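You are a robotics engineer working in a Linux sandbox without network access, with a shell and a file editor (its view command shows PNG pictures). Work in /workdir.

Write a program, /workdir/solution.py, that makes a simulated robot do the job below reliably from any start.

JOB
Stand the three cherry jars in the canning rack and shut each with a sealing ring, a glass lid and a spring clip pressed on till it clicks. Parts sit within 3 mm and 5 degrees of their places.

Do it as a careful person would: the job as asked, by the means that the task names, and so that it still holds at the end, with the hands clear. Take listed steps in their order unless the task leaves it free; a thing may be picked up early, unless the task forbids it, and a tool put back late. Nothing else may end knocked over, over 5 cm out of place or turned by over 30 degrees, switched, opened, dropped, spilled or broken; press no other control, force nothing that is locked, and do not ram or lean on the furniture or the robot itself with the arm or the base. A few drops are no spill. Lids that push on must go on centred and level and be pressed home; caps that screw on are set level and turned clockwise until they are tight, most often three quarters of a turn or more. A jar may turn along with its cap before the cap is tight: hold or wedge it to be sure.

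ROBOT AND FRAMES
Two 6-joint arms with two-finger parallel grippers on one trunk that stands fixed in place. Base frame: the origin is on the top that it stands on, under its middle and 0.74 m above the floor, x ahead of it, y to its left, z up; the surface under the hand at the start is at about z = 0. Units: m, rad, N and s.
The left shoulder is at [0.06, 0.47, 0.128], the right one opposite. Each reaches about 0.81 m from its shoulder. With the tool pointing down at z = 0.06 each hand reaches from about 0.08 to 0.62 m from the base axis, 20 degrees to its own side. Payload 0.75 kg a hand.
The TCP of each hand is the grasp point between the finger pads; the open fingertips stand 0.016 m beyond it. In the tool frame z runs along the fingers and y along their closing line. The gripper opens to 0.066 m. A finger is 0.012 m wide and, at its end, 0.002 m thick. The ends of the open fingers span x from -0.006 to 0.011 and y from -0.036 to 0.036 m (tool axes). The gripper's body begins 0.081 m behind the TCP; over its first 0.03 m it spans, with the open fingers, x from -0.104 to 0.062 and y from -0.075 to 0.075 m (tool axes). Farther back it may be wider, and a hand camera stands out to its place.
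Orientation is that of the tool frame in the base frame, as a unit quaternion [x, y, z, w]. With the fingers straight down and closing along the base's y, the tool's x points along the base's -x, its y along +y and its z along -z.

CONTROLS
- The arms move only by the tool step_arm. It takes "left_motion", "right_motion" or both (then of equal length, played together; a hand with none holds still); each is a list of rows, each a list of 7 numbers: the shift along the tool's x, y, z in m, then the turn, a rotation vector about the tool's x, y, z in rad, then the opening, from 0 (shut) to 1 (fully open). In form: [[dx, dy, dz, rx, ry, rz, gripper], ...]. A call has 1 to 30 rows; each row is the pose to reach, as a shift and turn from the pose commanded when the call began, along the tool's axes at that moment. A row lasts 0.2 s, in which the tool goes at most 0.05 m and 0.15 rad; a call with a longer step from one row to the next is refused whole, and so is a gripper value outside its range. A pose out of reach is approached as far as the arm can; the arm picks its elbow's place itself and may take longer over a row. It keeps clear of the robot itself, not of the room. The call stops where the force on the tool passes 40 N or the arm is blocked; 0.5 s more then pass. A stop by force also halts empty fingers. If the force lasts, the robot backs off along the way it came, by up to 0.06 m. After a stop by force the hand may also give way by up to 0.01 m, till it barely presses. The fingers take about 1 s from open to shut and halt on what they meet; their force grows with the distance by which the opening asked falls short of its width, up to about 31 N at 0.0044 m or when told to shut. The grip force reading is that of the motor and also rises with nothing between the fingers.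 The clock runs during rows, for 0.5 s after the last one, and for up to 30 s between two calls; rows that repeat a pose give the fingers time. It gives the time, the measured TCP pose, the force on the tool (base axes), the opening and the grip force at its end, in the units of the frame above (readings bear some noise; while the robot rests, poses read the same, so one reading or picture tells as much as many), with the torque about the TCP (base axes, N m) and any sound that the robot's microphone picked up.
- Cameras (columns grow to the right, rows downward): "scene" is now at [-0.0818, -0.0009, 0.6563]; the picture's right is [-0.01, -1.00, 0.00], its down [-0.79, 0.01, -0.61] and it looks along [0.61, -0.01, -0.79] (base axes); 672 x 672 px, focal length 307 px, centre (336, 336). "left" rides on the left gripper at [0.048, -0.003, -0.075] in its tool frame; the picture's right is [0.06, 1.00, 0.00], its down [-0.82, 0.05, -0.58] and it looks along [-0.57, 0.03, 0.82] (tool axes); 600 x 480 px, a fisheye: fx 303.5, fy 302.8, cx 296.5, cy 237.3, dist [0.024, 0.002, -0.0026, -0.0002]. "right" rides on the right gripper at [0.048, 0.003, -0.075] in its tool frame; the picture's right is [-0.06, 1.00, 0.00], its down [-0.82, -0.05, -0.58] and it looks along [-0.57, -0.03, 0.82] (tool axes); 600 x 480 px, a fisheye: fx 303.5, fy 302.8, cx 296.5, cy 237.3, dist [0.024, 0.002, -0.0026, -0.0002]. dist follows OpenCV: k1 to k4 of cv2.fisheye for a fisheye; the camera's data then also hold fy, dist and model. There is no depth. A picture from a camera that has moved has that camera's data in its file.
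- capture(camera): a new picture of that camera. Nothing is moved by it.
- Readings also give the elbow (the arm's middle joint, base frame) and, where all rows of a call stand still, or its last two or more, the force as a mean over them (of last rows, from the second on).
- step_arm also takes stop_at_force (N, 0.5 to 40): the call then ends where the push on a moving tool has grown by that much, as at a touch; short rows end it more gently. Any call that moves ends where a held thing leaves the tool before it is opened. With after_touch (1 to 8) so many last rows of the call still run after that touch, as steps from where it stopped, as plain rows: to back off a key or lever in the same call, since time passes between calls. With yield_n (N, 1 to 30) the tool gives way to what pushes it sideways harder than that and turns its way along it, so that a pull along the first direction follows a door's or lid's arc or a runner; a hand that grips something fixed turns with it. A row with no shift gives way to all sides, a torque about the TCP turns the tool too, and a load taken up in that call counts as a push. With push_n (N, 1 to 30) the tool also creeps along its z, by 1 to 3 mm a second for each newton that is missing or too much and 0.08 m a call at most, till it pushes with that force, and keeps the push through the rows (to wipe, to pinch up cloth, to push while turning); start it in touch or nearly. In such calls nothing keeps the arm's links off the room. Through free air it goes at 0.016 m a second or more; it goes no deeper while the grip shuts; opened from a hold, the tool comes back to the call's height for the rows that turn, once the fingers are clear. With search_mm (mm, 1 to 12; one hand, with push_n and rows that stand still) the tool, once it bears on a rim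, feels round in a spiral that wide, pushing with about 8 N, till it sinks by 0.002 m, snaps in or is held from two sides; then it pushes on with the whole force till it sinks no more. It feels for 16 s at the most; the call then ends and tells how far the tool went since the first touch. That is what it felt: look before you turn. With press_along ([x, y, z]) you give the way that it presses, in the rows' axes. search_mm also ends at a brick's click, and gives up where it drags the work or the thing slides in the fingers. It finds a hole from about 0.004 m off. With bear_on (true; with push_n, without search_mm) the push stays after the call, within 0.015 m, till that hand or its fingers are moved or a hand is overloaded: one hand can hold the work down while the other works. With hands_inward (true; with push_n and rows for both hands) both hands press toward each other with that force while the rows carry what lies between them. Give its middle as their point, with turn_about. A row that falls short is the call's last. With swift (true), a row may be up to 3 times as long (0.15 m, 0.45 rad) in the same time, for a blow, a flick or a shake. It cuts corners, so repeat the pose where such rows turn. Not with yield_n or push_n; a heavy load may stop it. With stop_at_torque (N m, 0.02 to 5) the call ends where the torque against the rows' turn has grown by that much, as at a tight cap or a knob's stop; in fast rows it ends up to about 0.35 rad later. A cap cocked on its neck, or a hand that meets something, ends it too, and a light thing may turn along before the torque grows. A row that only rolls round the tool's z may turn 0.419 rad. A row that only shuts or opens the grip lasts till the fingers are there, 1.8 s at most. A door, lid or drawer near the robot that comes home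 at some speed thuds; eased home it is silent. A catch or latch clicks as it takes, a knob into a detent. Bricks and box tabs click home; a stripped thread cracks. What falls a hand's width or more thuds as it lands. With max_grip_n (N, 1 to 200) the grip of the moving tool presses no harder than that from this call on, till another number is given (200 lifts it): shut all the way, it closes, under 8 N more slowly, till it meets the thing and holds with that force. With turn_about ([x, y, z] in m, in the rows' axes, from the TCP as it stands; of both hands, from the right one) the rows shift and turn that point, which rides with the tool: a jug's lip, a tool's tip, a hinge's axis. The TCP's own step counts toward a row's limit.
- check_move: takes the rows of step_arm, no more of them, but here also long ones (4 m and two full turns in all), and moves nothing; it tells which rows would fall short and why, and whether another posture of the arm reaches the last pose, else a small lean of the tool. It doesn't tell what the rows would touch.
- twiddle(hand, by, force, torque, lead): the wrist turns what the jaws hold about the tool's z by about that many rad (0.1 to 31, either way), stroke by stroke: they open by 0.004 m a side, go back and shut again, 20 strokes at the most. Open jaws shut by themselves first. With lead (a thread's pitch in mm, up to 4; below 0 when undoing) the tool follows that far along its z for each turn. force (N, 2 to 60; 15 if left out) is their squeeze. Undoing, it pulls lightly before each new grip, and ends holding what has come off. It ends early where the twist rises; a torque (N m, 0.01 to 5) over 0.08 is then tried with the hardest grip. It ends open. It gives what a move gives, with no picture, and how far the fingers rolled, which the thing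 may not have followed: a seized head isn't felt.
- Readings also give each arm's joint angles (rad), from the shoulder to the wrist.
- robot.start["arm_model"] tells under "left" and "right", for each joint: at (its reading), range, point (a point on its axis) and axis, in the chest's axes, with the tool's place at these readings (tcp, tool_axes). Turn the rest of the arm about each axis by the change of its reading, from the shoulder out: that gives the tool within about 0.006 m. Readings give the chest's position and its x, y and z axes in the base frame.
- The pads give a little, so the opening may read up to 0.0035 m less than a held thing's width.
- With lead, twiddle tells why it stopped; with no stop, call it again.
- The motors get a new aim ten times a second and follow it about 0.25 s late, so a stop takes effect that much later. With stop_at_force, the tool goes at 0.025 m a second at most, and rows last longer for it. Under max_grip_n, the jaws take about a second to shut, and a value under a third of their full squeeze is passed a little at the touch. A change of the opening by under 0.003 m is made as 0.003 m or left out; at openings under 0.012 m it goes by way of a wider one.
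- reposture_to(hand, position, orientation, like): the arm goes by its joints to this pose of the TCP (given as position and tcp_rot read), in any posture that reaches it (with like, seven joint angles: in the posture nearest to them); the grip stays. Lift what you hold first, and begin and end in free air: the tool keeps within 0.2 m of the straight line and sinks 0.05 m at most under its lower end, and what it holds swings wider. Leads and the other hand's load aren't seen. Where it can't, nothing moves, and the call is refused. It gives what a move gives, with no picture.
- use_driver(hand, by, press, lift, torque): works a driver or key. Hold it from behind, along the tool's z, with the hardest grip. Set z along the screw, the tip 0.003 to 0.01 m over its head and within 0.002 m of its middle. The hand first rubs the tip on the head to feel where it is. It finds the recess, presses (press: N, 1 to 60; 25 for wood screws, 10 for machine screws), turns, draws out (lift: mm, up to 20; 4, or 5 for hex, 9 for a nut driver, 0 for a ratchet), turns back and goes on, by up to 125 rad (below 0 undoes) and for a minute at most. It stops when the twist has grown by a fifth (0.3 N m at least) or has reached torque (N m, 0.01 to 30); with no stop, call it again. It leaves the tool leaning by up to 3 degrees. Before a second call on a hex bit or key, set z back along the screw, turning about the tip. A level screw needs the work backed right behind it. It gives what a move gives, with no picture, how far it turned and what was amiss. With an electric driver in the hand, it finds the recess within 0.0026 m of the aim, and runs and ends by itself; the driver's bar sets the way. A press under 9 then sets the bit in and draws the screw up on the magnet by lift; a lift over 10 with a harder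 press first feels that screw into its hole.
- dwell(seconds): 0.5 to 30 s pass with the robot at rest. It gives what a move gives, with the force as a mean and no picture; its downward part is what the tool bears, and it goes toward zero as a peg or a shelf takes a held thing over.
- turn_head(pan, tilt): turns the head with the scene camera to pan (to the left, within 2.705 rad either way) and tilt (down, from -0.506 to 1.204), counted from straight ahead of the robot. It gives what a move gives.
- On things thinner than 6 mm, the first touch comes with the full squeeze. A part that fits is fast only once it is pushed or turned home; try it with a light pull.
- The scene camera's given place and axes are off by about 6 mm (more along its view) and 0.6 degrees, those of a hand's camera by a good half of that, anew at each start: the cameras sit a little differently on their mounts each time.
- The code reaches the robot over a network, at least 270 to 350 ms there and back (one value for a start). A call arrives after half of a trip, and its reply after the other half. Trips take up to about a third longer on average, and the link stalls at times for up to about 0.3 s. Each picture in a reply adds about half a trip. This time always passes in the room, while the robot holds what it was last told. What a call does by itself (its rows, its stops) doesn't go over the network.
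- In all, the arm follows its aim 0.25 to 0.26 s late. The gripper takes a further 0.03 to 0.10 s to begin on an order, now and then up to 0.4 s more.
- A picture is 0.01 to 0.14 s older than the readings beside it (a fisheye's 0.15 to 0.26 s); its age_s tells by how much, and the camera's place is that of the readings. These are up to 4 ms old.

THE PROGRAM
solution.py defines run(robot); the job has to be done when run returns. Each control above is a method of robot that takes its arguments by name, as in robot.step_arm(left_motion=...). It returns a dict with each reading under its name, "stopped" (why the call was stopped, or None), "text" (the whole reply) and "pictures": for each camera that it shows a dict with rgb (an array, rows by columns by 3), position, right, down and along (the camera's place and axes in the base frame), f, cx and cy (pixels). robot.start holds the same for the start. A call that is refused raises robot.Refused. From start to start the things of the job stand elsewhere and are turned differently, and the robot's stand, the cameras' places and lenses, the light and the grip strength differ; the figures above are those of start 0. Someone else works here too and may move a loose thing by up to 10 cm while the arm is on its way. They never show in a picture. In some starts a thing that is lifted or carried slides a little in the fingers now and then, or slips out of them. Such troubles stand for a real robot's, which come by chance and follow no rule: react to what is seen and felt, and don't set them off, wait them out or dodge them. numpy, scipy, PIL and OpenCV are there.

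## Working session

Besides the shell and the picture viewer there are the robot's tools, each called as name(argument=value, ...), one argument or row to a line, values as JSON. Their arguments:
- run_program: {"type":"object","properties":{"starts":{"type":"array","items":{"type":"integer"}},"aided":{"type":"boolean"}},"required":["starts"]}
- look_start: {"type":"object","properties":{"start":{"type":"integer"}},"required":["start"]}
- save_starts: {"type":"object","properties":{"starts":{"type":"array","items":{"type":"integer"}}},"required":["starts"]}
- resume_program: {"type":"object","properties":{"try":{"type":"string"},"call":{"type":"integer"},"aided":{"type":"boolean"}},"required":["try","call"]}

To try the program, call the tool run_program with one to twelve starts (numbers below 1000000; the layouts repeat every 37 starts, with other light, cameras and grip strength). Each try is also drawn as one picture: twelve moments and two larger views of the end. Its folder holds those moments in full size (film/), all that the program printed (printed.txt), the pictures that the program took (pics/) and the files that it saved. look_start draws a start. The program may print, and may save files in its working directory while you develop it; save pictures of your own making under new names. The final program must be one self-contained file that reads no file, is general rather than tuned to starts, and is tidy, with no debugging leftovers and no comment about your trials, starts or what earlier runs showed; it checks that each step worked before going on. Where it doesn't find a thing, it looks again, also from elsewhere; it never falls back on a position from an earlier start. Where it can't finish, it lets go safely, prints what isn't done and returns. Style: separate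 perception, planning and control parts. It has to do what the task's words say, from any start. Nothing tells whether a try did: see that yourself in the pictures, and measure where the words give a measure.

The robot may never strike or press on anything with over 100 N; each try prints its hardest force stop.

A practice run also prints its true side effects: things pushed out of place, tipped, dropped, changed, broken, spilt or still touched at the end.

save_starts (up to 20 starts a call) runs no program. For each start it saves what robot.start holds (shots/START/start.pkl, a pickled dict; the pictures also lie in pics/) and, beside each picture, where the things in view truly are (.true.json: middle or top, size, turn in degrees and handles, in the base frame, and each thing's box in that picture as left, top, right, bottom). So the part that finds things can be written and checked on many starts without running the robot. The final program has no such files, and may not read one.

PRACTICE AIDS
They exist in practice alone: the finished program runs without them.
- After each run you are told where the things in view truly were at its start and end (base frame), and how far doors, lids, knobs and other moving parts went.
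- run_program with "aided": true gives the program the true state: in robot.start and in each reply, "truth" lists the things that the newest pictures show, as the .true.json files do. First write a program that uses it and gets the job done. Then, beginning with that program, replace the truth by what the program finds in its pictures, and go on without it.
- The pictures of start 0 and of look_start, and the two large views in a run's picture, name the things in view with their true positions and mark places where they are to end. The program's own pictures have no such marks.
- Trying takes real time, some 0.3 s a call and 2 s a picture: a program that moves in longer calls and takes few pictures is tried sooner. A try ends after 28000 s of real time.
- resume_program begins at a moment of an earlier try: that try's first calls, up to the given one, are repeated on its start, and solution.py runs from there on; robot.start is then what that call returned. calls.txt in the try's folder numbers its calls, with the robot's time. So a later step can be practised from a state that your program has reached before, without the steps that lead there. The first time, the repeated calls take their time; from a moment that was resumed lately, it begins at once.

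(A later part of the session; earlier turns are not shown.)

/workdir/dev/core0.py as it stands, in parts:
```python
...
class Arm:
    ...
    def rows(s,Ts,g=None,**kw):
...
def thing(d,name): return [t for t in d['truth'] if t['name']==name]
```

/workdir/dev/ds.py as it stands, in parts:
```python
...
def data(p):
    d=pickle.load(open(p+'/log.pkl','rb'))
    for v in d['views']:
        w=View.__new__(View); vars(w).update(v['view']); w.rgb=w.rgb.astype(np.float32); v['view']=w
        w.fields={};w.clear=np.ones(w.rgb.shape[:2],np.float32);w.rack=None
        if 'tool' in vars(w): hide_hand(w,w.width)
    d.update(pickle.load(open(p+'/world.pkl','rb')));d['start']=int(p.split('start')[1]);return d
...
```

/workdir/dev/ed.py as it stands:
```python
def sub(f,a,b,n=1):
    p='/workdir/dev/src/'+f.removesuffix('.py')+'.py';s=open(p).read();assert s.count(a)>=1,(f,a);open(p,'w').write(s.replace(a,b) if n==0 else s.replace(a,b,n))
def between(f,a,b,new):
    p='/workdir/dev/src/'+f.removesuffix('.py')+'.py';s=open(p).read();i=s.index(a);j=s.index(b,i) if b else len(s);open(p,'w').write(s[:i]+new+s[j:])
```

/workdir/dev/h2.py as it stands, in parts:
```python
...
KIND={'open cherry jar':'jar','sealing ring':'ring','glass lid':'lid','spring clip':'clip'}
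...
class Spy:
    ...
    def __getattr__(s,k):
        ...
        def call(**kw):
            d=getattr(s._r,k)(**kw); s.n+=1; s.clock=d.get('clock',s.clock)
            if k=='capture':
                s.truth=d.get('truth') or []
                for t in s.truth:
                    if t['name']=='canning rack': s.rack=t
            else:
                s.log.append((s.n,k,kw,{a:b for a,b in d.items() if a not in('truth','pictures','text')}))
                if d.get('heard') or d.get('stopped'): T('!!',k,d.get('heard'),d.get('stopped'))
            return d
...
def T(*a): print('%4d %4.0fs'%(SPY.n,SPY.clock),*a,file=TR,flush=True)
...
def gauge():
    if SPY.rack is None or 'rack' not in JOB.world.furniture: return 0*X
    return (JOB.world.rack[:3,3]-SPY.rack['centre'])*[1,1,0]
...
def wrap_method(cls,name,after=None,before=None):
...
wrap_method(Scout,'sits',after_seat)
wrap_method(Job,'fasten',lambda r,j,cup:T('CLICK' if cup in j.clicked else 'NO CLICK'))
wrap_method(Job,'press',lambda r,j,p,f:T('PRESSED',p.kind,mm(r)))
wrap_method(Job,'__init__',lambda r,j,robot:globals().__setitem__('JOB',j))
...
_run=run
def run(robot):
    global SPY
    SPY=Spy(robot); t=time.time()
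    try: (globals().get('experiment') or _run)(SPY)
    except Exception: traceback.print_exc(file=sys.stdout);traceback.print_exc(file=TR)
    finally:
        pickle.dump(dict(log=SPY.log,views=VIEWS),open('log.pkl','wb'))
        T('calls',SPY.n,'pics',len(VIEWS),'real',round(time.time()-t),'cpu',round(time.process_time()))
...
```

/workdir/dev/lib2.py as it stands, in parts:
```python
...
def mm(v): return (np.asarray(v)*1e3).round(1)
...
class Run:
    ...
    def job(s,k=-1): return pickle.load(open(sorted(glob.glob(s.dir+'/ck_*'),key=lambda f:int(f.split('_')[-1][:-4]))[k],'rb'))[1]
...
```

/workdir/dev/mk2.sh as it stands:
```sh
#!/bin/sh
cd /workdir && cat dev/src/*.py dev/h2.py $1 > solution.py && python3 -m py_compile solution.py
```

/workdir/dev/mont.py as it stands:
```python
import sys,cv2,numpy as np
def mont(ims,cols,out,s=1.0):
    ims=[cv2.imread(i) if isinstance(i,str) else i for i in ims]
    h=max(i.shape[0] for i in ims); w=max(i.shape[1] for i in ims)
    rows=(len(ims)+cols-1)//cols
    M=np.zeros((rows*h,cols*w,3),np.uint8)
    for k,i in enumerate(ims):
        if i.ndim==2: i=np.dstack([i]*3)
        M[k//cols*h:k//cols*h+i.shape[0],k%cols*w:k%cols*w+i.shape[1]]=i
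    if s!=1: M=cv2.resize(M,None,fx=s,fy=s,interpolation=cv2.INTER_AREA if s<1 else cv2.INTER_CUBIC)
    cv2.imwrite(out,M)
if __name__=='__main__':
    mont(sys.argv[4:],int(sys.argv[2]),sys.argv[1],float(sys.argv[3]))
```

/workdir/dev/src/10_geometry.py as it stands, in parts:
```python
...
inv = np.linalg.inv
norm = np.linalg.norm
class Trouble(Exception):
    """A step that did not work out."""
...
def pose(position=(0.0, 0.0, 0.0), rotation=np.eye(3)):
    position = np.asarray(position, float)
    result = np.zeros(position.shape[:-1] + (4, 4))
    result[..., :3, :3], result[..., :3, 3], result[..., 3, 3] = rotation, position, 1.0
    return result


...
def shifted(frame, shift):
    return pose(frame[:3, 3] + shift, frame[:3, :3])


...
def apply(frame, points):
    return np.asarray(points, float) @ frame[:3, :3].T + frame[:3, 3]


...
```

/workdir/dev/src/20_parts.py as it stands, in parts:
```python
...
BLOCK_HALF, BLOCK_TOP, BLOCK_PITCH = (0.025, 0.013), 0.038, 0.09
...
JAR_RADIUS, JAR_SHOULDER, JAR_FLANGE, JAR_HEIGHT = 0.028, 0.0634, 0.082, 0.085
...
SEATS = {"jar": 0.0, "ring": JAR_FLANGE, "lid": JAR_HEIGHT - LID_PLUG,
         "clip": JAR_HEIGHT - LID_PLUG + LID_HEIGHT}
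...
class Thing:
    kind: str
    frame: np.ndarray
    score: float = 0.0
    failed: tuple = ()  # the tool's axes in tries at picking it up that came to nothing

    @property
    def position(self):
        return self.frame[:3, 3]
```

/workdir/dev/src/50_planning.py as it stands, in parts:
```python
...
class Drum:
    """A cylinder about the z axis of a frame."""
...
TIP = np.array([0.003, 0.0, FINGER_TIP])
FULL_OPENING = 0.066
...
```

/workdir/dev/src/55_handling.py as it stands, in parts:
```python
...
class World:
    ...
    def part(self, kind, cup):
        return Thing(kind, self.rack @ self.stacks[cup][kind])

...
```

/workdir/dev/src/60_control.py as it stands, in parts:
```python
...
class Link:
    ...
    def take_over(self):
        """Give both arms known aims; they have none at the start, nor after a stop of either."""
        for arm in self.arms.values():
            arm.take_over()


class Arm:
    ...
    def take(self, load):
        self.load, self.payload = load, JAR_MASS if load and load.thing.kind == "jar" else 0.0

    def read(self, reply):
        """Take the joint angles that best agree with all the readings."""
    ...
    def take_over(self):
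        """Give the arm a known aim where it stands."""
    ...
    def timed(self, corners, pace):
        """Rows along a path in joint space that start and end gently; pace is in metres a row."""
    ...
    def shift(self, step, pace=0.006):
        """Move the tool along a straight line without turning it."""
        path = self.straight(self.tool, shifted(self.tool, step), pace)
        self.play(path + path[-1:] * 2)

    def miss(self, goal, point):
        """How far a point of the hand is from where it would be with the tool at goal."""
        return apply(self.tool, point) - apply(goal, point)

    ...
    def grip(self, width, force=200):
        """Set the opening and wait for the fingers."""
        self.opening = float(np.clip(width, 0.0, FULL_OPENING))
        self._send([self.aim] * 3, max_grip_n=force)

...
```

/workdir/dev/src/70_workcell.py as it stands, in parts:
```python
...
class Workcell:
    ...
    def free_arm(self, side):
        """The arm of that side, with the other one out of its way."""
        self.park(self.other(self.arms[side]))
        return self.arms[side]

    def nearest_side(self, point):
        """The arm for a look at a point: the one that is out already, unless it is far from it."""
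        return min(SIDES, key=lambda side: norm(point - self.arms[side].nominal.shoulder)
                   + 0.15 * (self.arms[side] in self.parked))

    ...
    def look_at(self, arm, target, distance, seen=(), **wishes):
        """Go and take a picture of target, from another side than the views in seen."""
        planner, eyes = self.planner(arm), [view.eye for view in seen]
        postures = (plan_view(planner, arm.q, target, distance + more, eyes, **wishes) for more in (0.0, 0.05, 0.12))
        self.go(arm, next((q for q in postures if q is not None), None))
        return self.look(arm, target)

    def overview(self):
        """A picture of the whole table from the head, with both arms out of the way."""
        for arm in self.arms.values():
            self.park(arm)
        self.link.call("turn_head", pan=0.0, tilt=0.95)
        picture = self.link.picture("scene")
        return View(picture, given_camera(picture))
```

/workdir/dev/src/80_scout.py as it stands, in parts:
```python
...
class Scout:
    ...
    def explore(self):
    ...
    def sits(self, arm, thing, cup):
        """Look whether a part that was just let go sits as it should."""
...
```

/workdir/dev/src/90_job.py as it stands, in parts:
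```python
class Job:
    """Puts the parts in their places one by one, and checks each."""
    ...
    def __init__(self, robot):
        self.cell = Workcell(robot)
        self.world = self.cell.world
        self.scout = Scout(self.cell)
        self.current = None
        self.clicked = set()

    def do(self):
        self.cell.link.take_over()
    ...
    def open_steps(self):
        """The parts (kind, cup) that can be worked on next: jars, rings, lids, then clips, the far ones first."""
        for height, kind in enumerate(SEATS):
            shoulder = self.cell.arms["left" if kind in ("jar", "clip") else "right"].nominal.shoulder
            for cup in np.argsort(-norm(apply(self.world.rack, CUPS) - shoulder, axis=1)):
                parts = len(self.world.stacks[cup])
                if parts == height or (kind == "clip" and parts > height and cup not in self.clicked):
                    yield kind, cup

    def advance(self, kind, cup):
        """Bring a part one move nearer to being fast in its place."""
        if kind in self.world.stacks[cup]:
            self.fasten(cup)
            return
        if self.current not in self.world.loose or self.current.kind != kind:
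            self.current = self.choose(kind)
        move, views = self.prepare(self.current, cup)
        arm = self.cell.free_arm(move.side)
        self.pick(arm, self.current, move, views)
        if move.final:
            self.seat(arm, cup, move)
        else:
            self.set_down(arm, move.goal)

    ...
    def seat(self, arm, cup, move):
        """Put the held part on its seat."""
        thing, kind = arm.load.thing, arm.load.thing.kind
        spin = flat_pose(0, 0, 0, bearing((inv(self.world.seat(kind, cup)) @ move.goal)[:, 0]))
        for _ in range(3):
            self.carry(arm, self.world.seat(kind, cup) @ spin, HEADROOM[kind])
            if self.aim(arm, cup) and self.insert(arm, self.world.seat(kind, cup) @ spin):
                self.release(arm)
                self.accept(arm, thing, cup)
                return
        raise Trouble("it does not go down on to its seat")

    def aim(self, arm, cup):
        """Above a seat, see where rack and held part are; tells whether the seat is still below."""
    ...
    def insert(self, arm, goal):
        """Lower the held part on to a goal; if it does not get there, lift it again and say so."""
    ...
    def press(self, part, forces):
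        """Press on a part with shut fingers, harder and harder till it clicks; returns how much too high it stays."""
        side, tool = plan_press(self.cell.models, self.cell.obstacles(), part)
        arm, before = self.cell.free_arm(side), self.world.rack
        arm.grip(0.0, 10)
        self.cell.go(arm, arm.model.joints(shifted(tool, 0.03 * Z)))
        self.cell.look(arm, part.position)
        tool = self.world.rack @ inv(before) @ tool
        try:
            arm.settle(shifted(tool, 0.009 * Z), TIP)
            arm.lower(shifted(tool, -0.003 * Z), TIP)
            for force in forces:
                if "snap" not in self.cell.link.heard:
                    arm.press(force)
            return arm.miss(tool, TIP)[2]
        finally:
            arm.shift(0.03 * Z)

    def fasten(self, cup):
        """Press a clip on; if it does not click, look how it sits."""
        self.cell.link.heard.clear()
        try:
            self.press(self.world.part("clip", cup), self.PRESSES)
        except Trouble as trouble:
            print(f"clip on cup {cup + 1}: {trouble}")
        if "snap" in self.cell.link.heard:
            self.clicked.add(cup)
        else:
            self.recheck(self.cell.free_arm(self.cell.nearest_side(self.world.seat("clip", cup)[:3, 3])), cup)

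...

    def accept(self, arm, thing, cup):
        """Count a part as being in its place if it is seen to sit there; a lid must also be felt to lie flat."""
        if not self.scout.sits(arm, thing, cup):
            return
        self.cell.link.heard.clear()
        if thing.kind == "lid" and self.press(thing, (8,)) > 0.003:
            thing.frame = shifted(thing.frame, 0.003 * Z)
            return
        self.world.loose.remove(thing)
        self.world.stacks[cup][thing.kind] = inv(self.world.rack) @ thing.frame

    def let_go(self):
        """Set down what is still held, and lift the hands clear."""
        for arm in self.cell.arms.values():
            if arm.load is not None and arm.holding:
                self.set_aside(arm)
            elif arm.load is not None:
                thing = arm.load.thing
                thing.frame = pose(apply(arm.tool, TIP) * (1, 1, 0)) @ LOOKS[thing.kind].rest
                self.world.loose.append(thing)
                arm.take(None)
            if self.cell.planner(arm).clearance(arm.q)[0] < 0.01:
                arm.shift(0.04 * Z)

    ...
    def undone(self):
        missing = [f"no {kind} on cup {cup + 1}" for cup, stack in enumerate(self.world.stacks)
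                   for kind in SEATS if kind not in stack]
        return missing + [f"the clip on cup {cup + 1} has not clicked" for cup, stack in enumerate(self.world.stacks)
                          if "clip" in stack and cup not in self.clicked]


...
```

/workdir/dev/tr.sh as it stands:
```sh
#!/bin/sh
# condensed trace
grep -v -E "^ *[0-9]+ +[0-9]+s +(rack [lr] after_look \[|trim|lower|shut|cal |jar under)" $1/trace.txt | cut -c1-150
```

View /workdir/v/a.png

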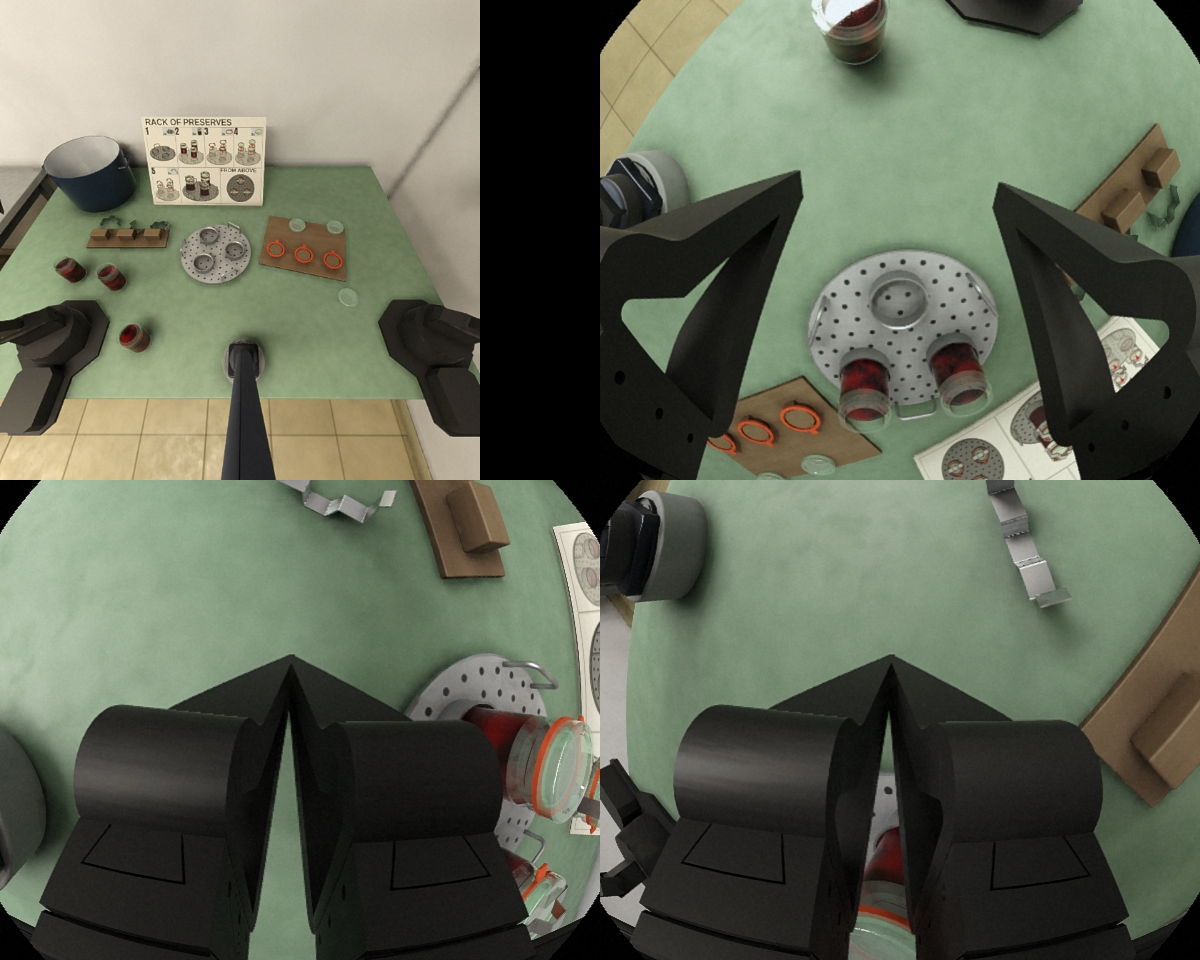

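```bash
cd /workdir && tail -qn1 runs/035*/trace.txt; ls -l --time-style=full-iso runs/035*/log.pkl | awk '{print $7}' | cut -c1-8 | tr '\n' ' '; echo; for s in 51 55 57 60; do sh dev/tr.sh runs/035_start$s | grep -B2 -A2 "NOT SEATED" | cut -c1-140; done; sh dev/tr.sh runs/035_start51 | grep -B4 -A1 -m1 "no way"; sh dev/tr.sh runs/035_start51 | grep -A6 "no way" | tail -7; sh dev/tr.sh runs/035_start53 | grep -B5 -A5 "no free way";  sh dev/tr.sh runs/035_start60 | grep -B5 -A3 "!! step_arm.*limit"
```

```text
 736 1660s calls 736 pics 156 real 2523 cpu 325
2052 4803s calls 2052 pics 559 real 5896 cpu 1249
2238 5426s calls 2238 pics 637 real 6382 cpu 1448
 698 1683s calls 698 pics 144 real 2580 cpu 330
 692 1604s calls 692 pics 144 real 2437 cpu 296
 676 1655s calls 676 pics 137 real 2484 cpu 296
 704 1667s calls 704 pics 144 real 2493 cpu 305
1407 2753s calls 1407 pics 392 real 3080 cpu 361
 763 1697s calls 763 pics 170 real 2392 cpu 270
 797 1839s calls 797 pics 159 real 2646 cpu 323
 687 1575s calls 687 pics 146 real 2346 cpu 288
 690 1619s calls 690 pics 141 real 2458 cpu 314
05:29:24 06:25:36 06:33:44 05:30:19 05:27:43 05:28:30 05:29:08 05:38:27 05:27:29 05:31:11 05:26:43 05:28:36 
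 237  512s    carry len 510 z [ 45  46  43  33  52  99 117]
 241  526s    held 0.79 shift [ 0.1 -0.  -2.3] rot [-0.4 -3.6  0.2] at [368. -16. 117.] tilt 4 err [ 0.9  0.2 -0.2] T(tilt 1 z [115. 119.])
 256  553s NOT SEATED ring 0.77 off [-2.2 -1.1  1.6] at [366. -18.  95.] tilt 3 err [ 0.3 -0.1 -0.2] T(tilt 3 z [91. 99.])
 256  553s ===== ring cup 2
 262  564s inspect ring r 2 0.80 at [366. -18.  94.] tilt 4 err [ 0.4  0.2 -0.6] T(tilt 3 z [91. 99.])
 205  463s    carry len 474 z [ 44  52  32  47  69  94 117]
 208  472s    held 0.80 shift [ 0.1  0.5 -0.7] rot [-0.6 -0.1  0.6] at [255. 138. 118.] tilt 1 err [-0.6 -0.4 -0.1] T(tilt 1 z [116. 120.])
 225  502s NOT SEATED ring 0.75 off [0.5 0.5 1.6] at [255. 141.  95.] tilt 3 err [-1.4 -0.5  0. ] T(tilt 3 z [92. 99.])
 225  502s ===== ring cup 0
 232  524s inspect ring l 2 0.80 at [255. 141.  95.] tilt 3 err [-1.2 -0.3  0.1] T(tilt 3 z [92. 99.])
 208  479s    carry len 603 z [ 44  45  46  45  52  95 117]
 212  494s    held 0.76 shift [-0.3 -0.1 -2.1] rot [-0.4 -2.4 -0.5] at [341. -13. 120.] tilt 2 err [ 0.5  1.6 -0.4] T(tilt 1 z [117. 122.])
 226  519s NOT SEATED ring 0.77 off [-0.5  1.   1.6] at [338. -14.  95.] tilt 3 err [ 0.1  0.5 -0.2] T(tilt 3 z [91. 98.])
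 226  519s ===== ring cup 2
 232  530s inspect ring r 2 0.81 at [340. -14.  94.] tilt 4 err [ 0.   0.5 -0.7] T(tilt 3 z [91. 98.])
 558 1258s    press 35 tip [ 260.3 -177.5  118.5] [3.1, 5.3, 38.6]
 559 1260s PRESSED clip -1.0
 567 1274s NOT SEATED clip 0.43 off [-2.4 -0.5  0.4] at [ 261. -178.   99.] tilt 1 err [-1.2 -0.4  0.1] T(tilt 0 z [ 78. 119.])
 567 1274s NO CLICK
 567 1274s ===== clip cup 1
 603 1348s PRESSED clip -1.5
 603 1348s CLICK
 603 1348s ===== clip cup 0
 610 1377s inspect clip l 2 0.46 at [403. 417.  11.] tilt 10 err [ 3.4 -0.4 -0.2] T(tilt 91 z [ 0. 23.])
 610 1377s TROUBLE there is no way to get it to its seat ['advance', 'prepare']
 610 1377s ===== clip cup 0
 640 1427s TROUBLE there is no way to get it to its seat ['advance', 'prepare']
 640 1427s ===== clip cup 0
 646 1437s inspect clip l 2 0.57 at [403. 416.  12.] tilt 10 err [ 3.5 -1.2  0.5] T(tilt 91 z [ 0. 23.])
 646 1437s move left g38 stage [223.9 264.6] cost 3.70 lean 19/20
 655 1468s picked w 3.6 hold [-1.7  0.  -0.4]
 655 1468s    carry len 247 z [23 44 57 57 42 32 36]
 658 1477s    held 0.09 shift [-2.3 -0.1 -1.2] rot [0.2 1.  0.3] at [221. 261.  43.] tilt 1 err [-3.  -2.1  0.7] T(tilt 94 z [33. 51.])
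 128  313s ===== jar cup 1
 134  324s inspect jar r 2 0.54 at [270. 174.  42.] tilt 0 err [-2.7 -1.1  0.5] T(tilt 0 z [ 0. 85.])
 134  324s move right g7 final cost 0.34 lean 39/39
 144  345s picked w 54.1 hold [1.2 0.  0.1]
 144  345s    carry len 359 z [20 31 32 40 55 57 45]
 145  350s TROUBLE there is no free way for the arm ['go', 'route']
 145  350s    carry len 294 z [43 56 33 24 24 26 35]
 148  379s    held 0.53 shift [-0.1 -0.1  0.8] rot [-0.5  0.8  0.2] at [137. -44.  78.] tilt 1 err [ 0.8 -0.6 -1.5] T(tilt 0 z [ 36. 121.])
 153  391s ===== jar cup 1
 160  404s inspect jar r 2 0.50 at [140. -40.  42.] tilt 0 err [-0.2 -0.6 -0.2] T(tilt 0 z [ 0. 85.])
 160  404s move right g0 final cost 0.00 lean 0/0
 532 1215s    press 14 tip [ 259.9 -177.6  118.8] [0.0, -0.4, 15.1]
 533 1216s    press 20 tip [ 259.9 -177.7  118.7] [2.9, 4.9, 23.5]
 534 1218s    press 25 tip [ 259.8 -177.8  118.6] [-1.5, -1.1, 26.7]
 535 1220s    press 29 tip [ 259.6 -178.   118.5] [-0.2, 0.8, 29.5]
 536 1221s    press 32 tip [ 259.7 -178.1  118.5] [4.1, 8.0, 38.4]
 537 1222s !! step_arm None stopped in row 3 (right hand): the force on the tool passed its limit at 40 N (the readings are from after the stop); the 
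 539 1225s TROUBLE the right arm was stopped: stopped in row 3 (right hand): the force on the tool passed its limit at 40 N (the readings are from aft
 545 1234s SEATED clip 0.46 off [-1.6 -0.9  1. ] at [ 261. -177.   99.] tilt 1 err [-1.6 -0.8 -0.2] T(tilt 0 z [ 78. 119.])
 545 1234s NO CLICK
```

```bash
cd /workdir && awk '$1>=505 && $1<=603' runs/035_start60/trace.txt | grep -v "rack [lr]" | cut -c1-135
```

```text
 509 1177s    trim [ 0.3 -0.3 -1.1]
 511 1180s    lower [1.2 0.8 2.7]
 512 1182s    press 14 tip [ 261.7 -177.1  119.1] [-0.3, -1.1, 11.6]
 513 1184s    press 20 tip [ 261.6 -177.2  118.9] [0.2, 1.8, 17.7]
 514 1185s    press 25 tip [ 261.6 -177.2  118.8] [2.2, 3.8, 26.2]
 515 1187s    press 29 tip [ 261.6 -177.3  118.8] [2.6, 5.3, 32.5]
 516 1188s    press 32 tip [ 261.6 -177.4  118.7] [1.2, 1.8, 32.9]
 517 1190s    press 35 tip [ 261.6 -177.5  118.6] [1.1, 1.2, 36.0]
 518 1192s PRESSED clip -0.9
 523 1198s SEATED clip 0.45 off [-2.1 -0.1  0.4] at [ 260. -178.   99.] tilt 2 err [-1.4 -0.2 -0.4] T(tilt 0 z [ 78. 119.])
 523 1198s NO CLICK
 523 1198s ===== clip cup 1
 524 1201s    shut w 0.0
 529 1210s    trim [-0.6 -0.8 -1.7]
 531 1213s    lower [0.2 0.5 2.5]
 532 1215s    press 14 tip [ 259.9 -177.6  118.8] [0.0, -0.4, 15.1]
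 533 1216s    press 20 tip [ 259.9 -177.7  118.7] [2.9, 4.9, 23.5]
 534 1218s    press 25 tip [ 259.8 -177.8  118.6] [-1.5, -1.1, 26.7]
 535 1220s    press 29 tip [ 259.6 -178.   118.5] [-0.2, 0.8, 29.5]
 536 1221s    press 32 tip [ 259.7 -178.1  118.5] [4.1, 8.0, 38.4]
 537 1222s !! step_arm None stopped in row 3 (right hand): the force on the tool passed its limit at 40 N (the readings are from after 
 539 1225s TROUBLE the right arm was stopped: stopped in row 3 (right hand): the force on the tool passed its limit at 40 N (the readin
 545 1234s SEATED clip 0.46 off [-1.6 -0.9  1. ] at [ 261. -177.   99.] tilt 1 err [-1.6 -0.8 -0.2] T(tilt 0 z [ 78. 119.])
 545 1234s NO CLICK
 545 1234s ===== clip cup 1
 546 1237s    shut w 0.0
 550 1245s    trim [-0.3  0.1 -1.3]
 552 1248s    lower [-0.   0.5  2.5]
 553 1250s    press 14 tip [ 260.6 -177.2  118.8] [-0.6, -0.1, 12.1]
 554 1252s    press 20 tip [ 260.5 -177.2  118.7] [0.8, 2.1, 20.4]
 555 1253s    press 25 tip [ 260.5 -177.3  118.7] [1.5, 3.1, 27.0]
 556 1255s    press 29 tip [ 260.5 -177.3  118.7] [3.1, 5.5, 32.0]
 557 1256s    press 32 tip [ 260.4 -177.5  118.6] [2.1, 4.0, 33.5]
 558 1258s    press 35 tip [ 260.3 -177.5  118.5] [3.1, 5.3, 38.6]
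 559 1260s PRESSED clip -1.0
 567 1274s NOT SEATED clip 0.43 off [-2.4 -0.5  0.4] at [ 261. -178.   99.] tilt 1 err [-1.2 -0.4  0.1] T(tilt 0 z [ 78. 119.])
 567 1274s NO CLICK
 567 1274s ===== clip cup 1
 573 1285s inspect clip r 2 0.38 at [ 262. -177.   99.] tilt 4 err [0.2 0.3 0.2] T(tilt 0 z [ 78. 119.])
 573 1285s move right g0 final cost 0.04 lean 4/0
 578 1295s    trim [ 0.  -0.1 -0.6]
 579 1297s    lower [-0.5  0.1 -1.4]
 580 1299s    shut w 13.1
 581 1302s picked w 13.1 hold [-0.5  0.  -1.4]
 581 1302s    carry len 16 z [ 99  99  99 107 107 107 114]
 588 1315s    held 0.43 shift [ 0.5  0.  -1.8] rot [-0.5  0.8  0.1] at [ 259. -176.  137.] tilt 1 err [-1.1 -0.4 -0.6] T(tilt 0 z [117.
 591 1327s    trim [-0.3 -0.2 -2.1]
 592 1330s    lower [-0.9 -0.6 -1.1]
 593 1332s    lower [-0.7 -0.2 -0.9]
 600 1342s SEATED clip 0.45 off [0.1 0.9 1.8] at [ 259. -175.  100.] tilt 0 err [-1.4  0.1 -0.2] T(tilt 0 z [ 80. 121.])
 600 1342s ===== clip cup 1
 601 1346s    shut w 0.0
```

```bash
cd /workdir && for d in runs/03[45]*; do awk '/SEATED clip/{s=$0; sub(/.*off/,"off",s); sub(/ at .*err/," err",s)} /press [0-9]/{f=$4; if(!z){t=$0; gsub(/[\[\]]/," ",t); split(t,a," "); z=a[8]}} /CLICK/{print substr(FILENAME,6,11),s,z,f,$3; z=0} /PRESSED lid/{z=0}' $d/trace.txt; done | cut -c1-120
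```

```text
034_start38 off [-0.1  0.4  1.8] err [ 1.  -1.   0.3] T(tilt 0 z [ 80. 121.]) 121.4 29 CLICK
034_start38 off [ 0.6 -0.8  0.8] err [-0.1  0.9 -0.8] T(tilt 0 z [ 80. 121.]) 120.4 25 CLICK
034_start38 off [-0.3 -0.6  2.3] err [1.  0.5 0.9] T(tilt 0 z [ 80. 121.]) 120.4 20 CLICK
034_start39 off [ 0.3 -0.5  2.2] err [0.6 0.2 0.9] T(tilt 0 z [ 80. 121.]) 121.2 14 CLICK
034_start39 off [0.6 0.6 2.2] err [-0.3  0.3  0.2] T(tilt 0 z [ 80. 121.]) 120.8 25 CLICK
034_start39 off [-0.  -0.2  2.3] err [0.2 0.5 0.9] T(tilt 0 z [ 80. 121.]) 121.2 29 CLICK
034_start44 off [-0.1  0.4  1.4] err [ 0.2  1.  -0. ] T(tilt 0 z [ 80. 121.]) 121.7 14 CLICK
034_start44 off [-0.   0.3  1.4] err [ 1.1 -0.7  0. ] T(tilt 0 z [ 80. 121.]) 120.9 25 CLICK
034_start44 off [ 0.9 -0.3  1.5] err [ 0.4 -0.6 -0.1] T(tilt 0 z [ 80. 121.]) 120.7 25 CLICK
034_start46 off [0.  0.6 0.8] err [-0.2 -0.  -0.6] T(tilt 0 z [ 80. 121.]) 119.8 20 CLICK
034_start46 off [ 0.5 -0.5  1.3] err [-0.4 -0.4  0.1] T(tilt 0 z [ 80. 121.]) 120.2 29 CLICK
034_start46 off [-0.2  0.5  2.2] err [-1.4 -0.4  0.4] T(tilt 0 z [ 80. 121.]) 119.9 20 CLICK
035_start51 off [ 0.  -0.9  1.6] err [ 0.1 -0.3 -0.2] T(tilt 0 z [ 80. 121.]) 121. 14 CLICK
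035_start51 off [-1.2 -0.6  1.7] err [-0.3  0.6 -0.2] T(tilt 0 z [ 80. 121.]) 120.1 25 CLICK
035_start51 off [-0.4 -0.2 -0.1] err [ 1.   0.5 -1.5] T(tilt 0 z [ 80. 121.]) 120.1 25 CLICK
035_start52 off [-0.1  0.2  1.5] err [ 1.7  0.8 -0.5] T(tilt 0 z [ 80. 121.]) 119.6 20 CLICK
035_start52 off [ 0.8 -0.3  0.4] err [ 0.4  1.2 -1.2] T(tilt 0 z [ 80. 121.]) 119.6 20 CLICK
035_start53 off [-0.5 -0.1  1.2] err [ 0.2  0.6 -0.6] T(tilt 0 z [ 80. 121.]) 121.5 29 CLICK
035_start53 off [ 1.1 -0.3  2.1] err [ 1.1 -0.2  0.6] T(tilt 0 z [ 80. 121.]) 120.2 29 CLICK
035_start54 off [-0.2  0.1  1.6] err [-0.4 -0.5  0.5] T(tilt 0 z [ 80. 121.]) 122.9 29 CLICK
035_start54 off [0.2 0.2 1.3] err [-0.3 -0.1  0.1] T(tilt 0 z [ 80. 121.]) 120.8 20 CLICK
035_start54 off [ 0.1 -1.   0.4] err [ 0.6 -0.1 -1.3] T(tilt 0 z [ 80. 121.]) 120.5 14 CLICK
035_start55 off [0.7 0.1 0.5] err [ 1.4  0.1 -1.2] T(tilt 0 z [ 80. 121.]) 120. 25 CLICK
035_start55 off [0.3 0.4 1. ] err [ 0.7 -0.1 -0.4] T(tilt 0 z [ 80. 121.]) 120.2 20 CLICK
035_start55 off [ 0.6 -0.3  0.3] err [ 0.3 -0.7 -1. ] T(tilt 0 z [ 80. 121.]) 120. 29 CLICK
035_start56 off [-0.2 -0.5  0.3] err [ 1.  -1.  -1.6] T(tilt 0 z [ 80. 121.]) 120.5 29 CLICK
035_start56 off [ 0.9 -0.8  1.2] err [ 0.7 -0.2 -0.2] T(tilt 0 z [ 80. 121.]) 121.3 20 CLICK
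035_start56 off [0.1 0.2 1.1] err [ 1.2 -0.9 -1.1] T(tilt 0 z [ 80. 121.]) 120.4 32 CLICK
035_start57 off [0.7 0.6 1. ] err [-0.1  0.6 -0.5] T(tilt 0 z [ 80. 121.]) 120.2 20 CLICK
035_start57 off [-0.3 -0.3  1.9] err [-0.1  0.7 -0. ] T(tilt 0 z [ 80. 121.]) 119.9 20 CLICK
035_start57 off [-0.8 -0.3  0.8] err [-0.2  0.5 -0.7] T(tilt 0 z [ 80. 121.]) 120.8 20 CLICK
035_start58 off [-0.   0.7  0.7] err [ 0.8  0.1 -1.2] T(tilt 0 z [ 80. 121.]) 121.4 25 CLICK
035_start58 off [1.1 0.6 2. ] err [0.8 0.5 0.7] T(tilt 0 z [ 80. 121.]) 120.4 25 CLICK
035_start59 off [-0.3 -0.2  0.8] err [ 0.3 -0.4 -0.8] T(tilt 0 z [ 80. 121.]) 120.5 29 CLICK
035_start59 off [-1.2  0.2  0.6] err [ 0.3 -0.2 -1.1] T(tilt 0 z [ 80. 121.]) 120.7 20 CLICK
035_start59 off [0.6 0.7 1.1] err [ 0.5  0.9 -0.4] T(tilt 0 z [ 80. 121.]) 121.8 25 CLICK
035_start60 off [-2.1 -0.1  0.4] err [-1.4 -0.2 -0.4] T(tilt 0 z [ 78. 119.]) 119.1 35 NO
035_start60 off [-1.6 -0.9  1. ] err [-1.6 -0.8 -0.2] T(tilt 0 z [ 78. 119.]) 118.8 32 NO
035_start60 off [-2.4 -0.5  0.4] err [-1.2 -0.4  0.1] T(tilt 0 z [ 78. 119.]) 118.8 35 NO
035_start60 off [0.1 0.9 1.8] err [-1.4  0.1 -0.2] T(tilt 0 z [ 80. 121.]) 120.1 25 CLICK
035_start60 off [-0.4  0.8  1. ] err [-0.1  1.2 -0.6] T(tilt 0 z [ 80. 121.]) 120.4 25 CLICK
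035_start60 off [0.9 1.7 2.8] err [0.4 0.1 0.6] T(tilt 0 z [ 80. 121.]) 120.1 20 CLICK
035_start61 off [ 1.4 -0.4  2.2] err [0.9 0.7 0. ] T(tilt 0 z [ 80. 121.]) 120.4 20 CLICK
035_start61 off [ 0.1 -0.2  0. ] err [ 0.8 -0.9 -1. ] T(tilt 0 z [ 80. 121.]) 120.4 20 CLICK
035_start61 off [0.5 0.4 2.3] err [-0.5  1.1  0.9] T(tilt 0 z [ 80. 121.]) 119.2 14 CLICK
035_start62 off [ 0.7 -0.5  1.7] err [ 0.6 -0.3  0.4] T(tilt 0 z [ 80. 121.]) 121.8 25 CLICK
035_start62 off [ 1.4 -0.6  0.4] err [ 0.6 -0.9 -1.7] T(tilt 0 z [ 80. 121.]) 121.2 25 CLICK
035_start62 off [ 1.5 -0.2  1.2] err [ 0.6 -0.1 -0.1] T(tilt 0 z [ 80. 121.]) 120.1 25 CLICK
```

```bash
cd /workdir && awk '$1>=478 && $1<=509' runs/035_start60/trace.txt | grep -v "rack [lr]" | cut -c1-135; python3 - <<'E'
exec(open('/workdir/dev/lib2.py').read())
R=Run('035_start60');J=R.job();arm=J.cell.arms['right']
for n in range(488,513):
    if n in R.log:
        _,k,kw,rep=R.log[n];arm.read(rep);print(n,k,list(kw)[0],mm(apply(arm.tool,TIP)),rep['right_wrist_force'],rep.get('heard'),mm(arm.width))
E
```

```text
 481 1108s    trim [ 0.3 -0.8 -1.1]
 482 1110s    lower [ 0.1 -0.9 -1.2]
 483 1113s    shut w 13.1
 484 1115s picked w 13.1 hold [-1.  0. -1.]
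 484 1115s    carry len 502 z [ 21  34  44  80 110 132 115]
 491 1135s    held 0.45 shift [-1.8 -0.1 -2.1] rot [ 0.7 -0.7  0.6] at [ 261. -176.  135.] tilt 1 err [-0.6 -0.6 -0.4] T(tilt 1 z [114.
 494 1148s    trim [ 0.3 -0.2 -1.6]
 495 1150s    lower [ 1.2 -0.7 -1.1]
 496 1152s    lower [ 1.  -1.1 -2. ]
 503 1163s SEATED clip 0.45 off [-1.5 -0.7  0.6] at [ 260. -177.   98.] tilt 1 err [-0.8 -0.5 -0.6] T(tilt 0 z [ 78. 119.])
 503 1163s ===== clip cup 1
 504 1167s    shut w 0.0
 509 1177s    trim [ 0.3 -0.3 -1.1]
488 step_arm left_motion [ 259.2 -176.9  142.4] [0.0, -2.1, 2.0] None 13.1
490 step_arm right_motion [ 259.1 -177.   142.3] [-0.2, -0.8, -1.0] None 13.1
492 step_arm left_motion [ 259.1 -176.7  142.8] [-0.8, 0.4, -0.4] None 13.1
493 step_arm left_motion [ 259.1 -176.7  142.9] [-0.3, 0.2, 0.2] None 13.1
494 step_arm right_motion [ 258.6 -176.8  136.6] [-1.7, -1.0, 1.8] None 13.1
495 step_arm right_motion [ 259.5 -177.3  117.1] [0.0, -0.1, 4.3] None 13.1
496 step_arm right_motion [ 259.3 -177.6  106.6] [1.1, -0.5, 2.9] None 13.1
497 step_arm right_motion [ 258.6 -177.4  106.1] [-0.5, -0.8, 1.7] None 30.1
498 step_arm right_motion [ 258.8 -177.9  141.3] [0.9, 1.6, -4.1] None 30.1
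499 step_arm right_motion [ 258.6 -177.8  141.5] [1.3, 2.5, 1.2] None 30.1
501 step_arm right_motion [ 274.  -193.3  177.9] [-5.7, -4.6, -2.5] None 30.1
502 step_arm right_motion [ 273.8 -193.2  178.1] [-1.5, -0.2, -0.5] None 30.1
504 step_arm right_motion [ 274.5 -193.7  178.1] [0.8, 1.1, 0.5] None 0.0
505 step_arm right_motion [ 260.9 -177.5  148.1] [-3.2, -6.1, -3.7] None 0.0
506 step_arm right_motion [ 260.7 -177.6  148.2] [0.5, 1.7, -0.1] None 0.0
508 step_arm right_motion [ 261.4 -178.9  127.5] [0.2, 0.7, 3.0] None 0.0
509 step_arm right_motion [ 260.9 -177.9  127.4] [-0.9, -0.8, -1.2] None 0.0
510 step_arm right_motion [ 262.1 -177.3  119.2] [1.1, 1.8, 13.1] None 0.0
511 step_arm right_motion [ 261.8 -176.8  119.2] [3.8, 4.4, 7.0] None 0.0
512 step_arm right_motion [ 261.7 -177.1  119.1] [-0.3, -1.1, 11.6] None 0.0
```

```bash
cd /workdir
cat > /tmp/e.py <<'E'
exec(open('/workdir/dev/ed.py').read())
# a clip counts only once it has clicked
between('90_job','    def fasten(self, cup):','    def let_go(','''    def accept(self, arm, thing, cup):
        """Count a part as being in its place if it is seen to sit there and stands the test of a press."""
        if not self.scout.sits(arm, thing, cup):
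            raise Trouble("it does not sit as it should")
        if thing.kind == "lid" and self.press(thing, (8,)) > 0.003:
            thing.frame = shifted(thing.frame, 0.003 * Z)
            raise Trouble("it does not lie flat")
        if thing.kind == "clip":
            self.press(thing, self.PRESSES)
            if not self.clicked:
                raise Trouble("it has not clicked")
        self.world.loose.remove(thing)
        self.world.stacks[cup][thing.kind] = inv(self.world.rack) @ thing.frame

''')
sub('90_job','''                if "snap" not in self.cell.link.heard:
                    arm.press(force)
            return arm.miss(tool, TIP)[2]
        finally:
            arm.shift(0.03 * Z)
''','''                if not self.clicked:
                    arm.press(force)
        except Trouble as trouble:
            print(f"While pressing on the {part.kind}: {trouble}")
        excess = arm.miss(tool, TIP)[2]
        arm.shift(0.03 * Z)
        return excess
''')
sub('90_job','''        self.clicked = set()

''','''
    @property
    def clicked(self):
        return "snap" in self.cell.link.heard

''')
sub('90_job','''                parts = len(self.world.stacks[cup])
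                if parts == height or (kind == "clip" and parts > height and cup not in self.clicked):
''','''                if len(self.world.stacks[cup]) == height:
''')
sub('90_job','''        if kind in self.world.stacks[cup]:
            self.fasten(cup)
            return
''','')
sub('90_job','''            if self.aim(arm, cup) and self.insert(''','''            self.cell.link.heard.clear()
            if self.aim(arm, cup) and self.insert(''')
between('90_job','        missing = [f"no {kind}','\n\ndef run(','''        return [f"{kind} for cup {cup + 1}" for cup, stack in enumerate(self.world.stacks) for kind in SEATS if kind not in stack]
''')
p='/workdir/dev/h2.py';s=open(p).read()
s=s.replace("wrap_method(Job,'fasten',lambda r,j,cup:T('CLICK' if cup in j.clicked else 'NO CLICK'))\n","")
s=s.replace("T('PRESSED',p.kind,mm(r))","T('PRESSED',p.kind,mm(r),j.clicked)")
s=s.replace("""            d=getattr(s._r,k)(**kw); s.n+=1;""","""            if s.n>CAP: raise SystemExit
            cut=k=='step_arm' and inject(kw)
            d=getattr(s._r,k)(**kw); s.n+=1
            if cut: d=dict(d,stopped='injected: the held thing left the tool')
            s.n+=0;""")
s=s.replace("    except Exception: traceback","    except SystemExit: print('CAPPED');T('CAPPED')\n    except Exception: traceback")
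s+='''
CAP=1150
DROP=dict(armed=False,row=None,arm=None)
def rng():
    if 'rng' not in DROP: DROP['rng']=np.random.default_rng(int(SPY.start['pictures']['scene']['rgb'].sum())%2**31)
    return DROP['rng']
def arm_drop(arm,corners,pace=.04):
    if DROP['armed'] and arm.load is not None:
        n=len(arm.timed(np.asarray(corners),pace));DROP.update(armed=False,arm=arm,row=min(n-1,int(rng().uniform(.1,1.2)*n)));T('   will drop at row',DROP['row'],'of',n)
wrap_method(Arm,'travel',before=arm_drop)
def inject(kw):
    if DROP['row'] is None: return False
    arm=DROP['arm'];key=arm.side+'_motion';rows=kw[key];k=DROP['row']
    if k>=len(rows): DROP['row']-=len(rows);return False
    k=min(k,26);rows=[list(r) for r in (rows+[rows[-1]]*3)[:k+3]];arm.opening=min(FULL_OPENING,arm.width+.012)
    for r in rows[k+1:]: r[6]=arm.opening/FULL_OPENING
    kw[key]=rows;DROP['row']=None;return True
'''
open(p,'w').write(s)
E
python3 /tmp/e.py
cat > dev/x30.py <<'E'
CAP=1300
def experiment(robot):
    job=Job(robot);cell,W=job.cell,job.world;cell.link.take_over();job.scout.explore();r=rng();data=[];lost=[]
    def seat_next(kind):
        for _ in range(7):
            step=next((s for s in job.open_steps() if s[0]==kind),None)
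            if step is None or not any(t.kind==kind for t in W.loose): return
            try:
                job.let_go();job.advance(*step)
                if kind in W.stacks[step[1]]: return
            except Trouble as e: pass
    def drop(kind,skip=0):
        step=next((s for s in job.open_steps() if s[0]==kind),None)
        if step is None or not any(t.kind==kind for t in W.loose): return
        for _ in range(skip+3):
            DROP['armed']=skip<=0;skip-=1
            try: job.advance(*step)
            except Trouble as e:
                if 'left the tool' in str(e): break
                job.let_go()
            if kind in W.stacks[step[1]]: return
        else: DROP['armed']=False;return
        arm=next(a for a in cell.arms.values() if a.load);tip=apply(arm.tool,TIP);arm.take(None);foot=tip*(1,1,0)
        rec=dict(kind=kind,tip=tip,n=SPY.n,side=arm.side,survey=[],close=[]);data.append(rec)
        arm.shift(.05*Z,.02);arm.grip(FULL_OPENING)
        cell.unexplored=[Drum(pose(foot),.13,0,JAR_HEIGHT if kind=='jar' else BLOCK_TOP)]+lost
        try:
            V=[]
            for k in range(3): V.append(cell.look_at(arm,foot,.27,V,slant=.25));rec['survey'].append(SPY.n)
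            known=[t.position for t in W.loose if t.kind==kind]+[W.part(kind,c).position for c,s in enumerate(W.stacks) if kind in s]+[d['truth']['centre'] for d in data if d['kind']==kind and 'truth' in d]
            def new(): return [t for v in VIEWS if v['n']>rec['n'] for t in v['truth'] if KIND.get(t['name'])==kind and all(norm((np.array(t['centre'])+gauge()-k)[:2])>.02 for k in known)]
            if not new(): cell.overview()
            if new():
                t=rec['truth']=new()[-1];c=np.array(t['centre'])+gauge();T('DROPPED',kind,'tip',mm(tip),'at',mm(c),'tilt',t['tilt'],mm(t['foot_top_z']))
                lost.append(Drum(pose(c*(1,1,0)),.045,0,t['foot_top_z'][1]));cell.unexplored=list(lost)
                V=[];arm=cell.free_arm(cell.nearest_side(c))
                for k in range(3): V.append(cell.look_at(arm,c,.17,V));rec['close'].append(SPY.n)
            else: T('DROPPED',kind,'tip',mm(tip),'not seen')
        except Trouble: pass
        cell.unexplored=list(lost);rec['world']=(dict(W.furniture),[(t.kind,t.frame) for t in W.loose],[dict(s) for s in W.stacks])
        pickle.dump(data,open('drops.pkl','wb'));print(kind,rec.get('truth',{}).get('centre'),rec.get('truth',{}).get('tilt'))
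    mode=r.integers(3)
    if mode==0:
        drop('jar');seat_next('jar');drop('jar')
    elif mode==1:
        seat_next('jar');seat_next('jar');drop('jar')
    else:
        for _ in range(3): seat_next('jar')
    drop('ring')
    if mode==0: drop('ring')
    seat_next('ring');seat_next('ring')
    drop('lid');drop('lid');seat_next('lid')
    for skip in r.permutation([1,2,2]): drop('clip',skip)
E
sh dev/mk2.sh dev/x30.py
```

```text
(no output)
```

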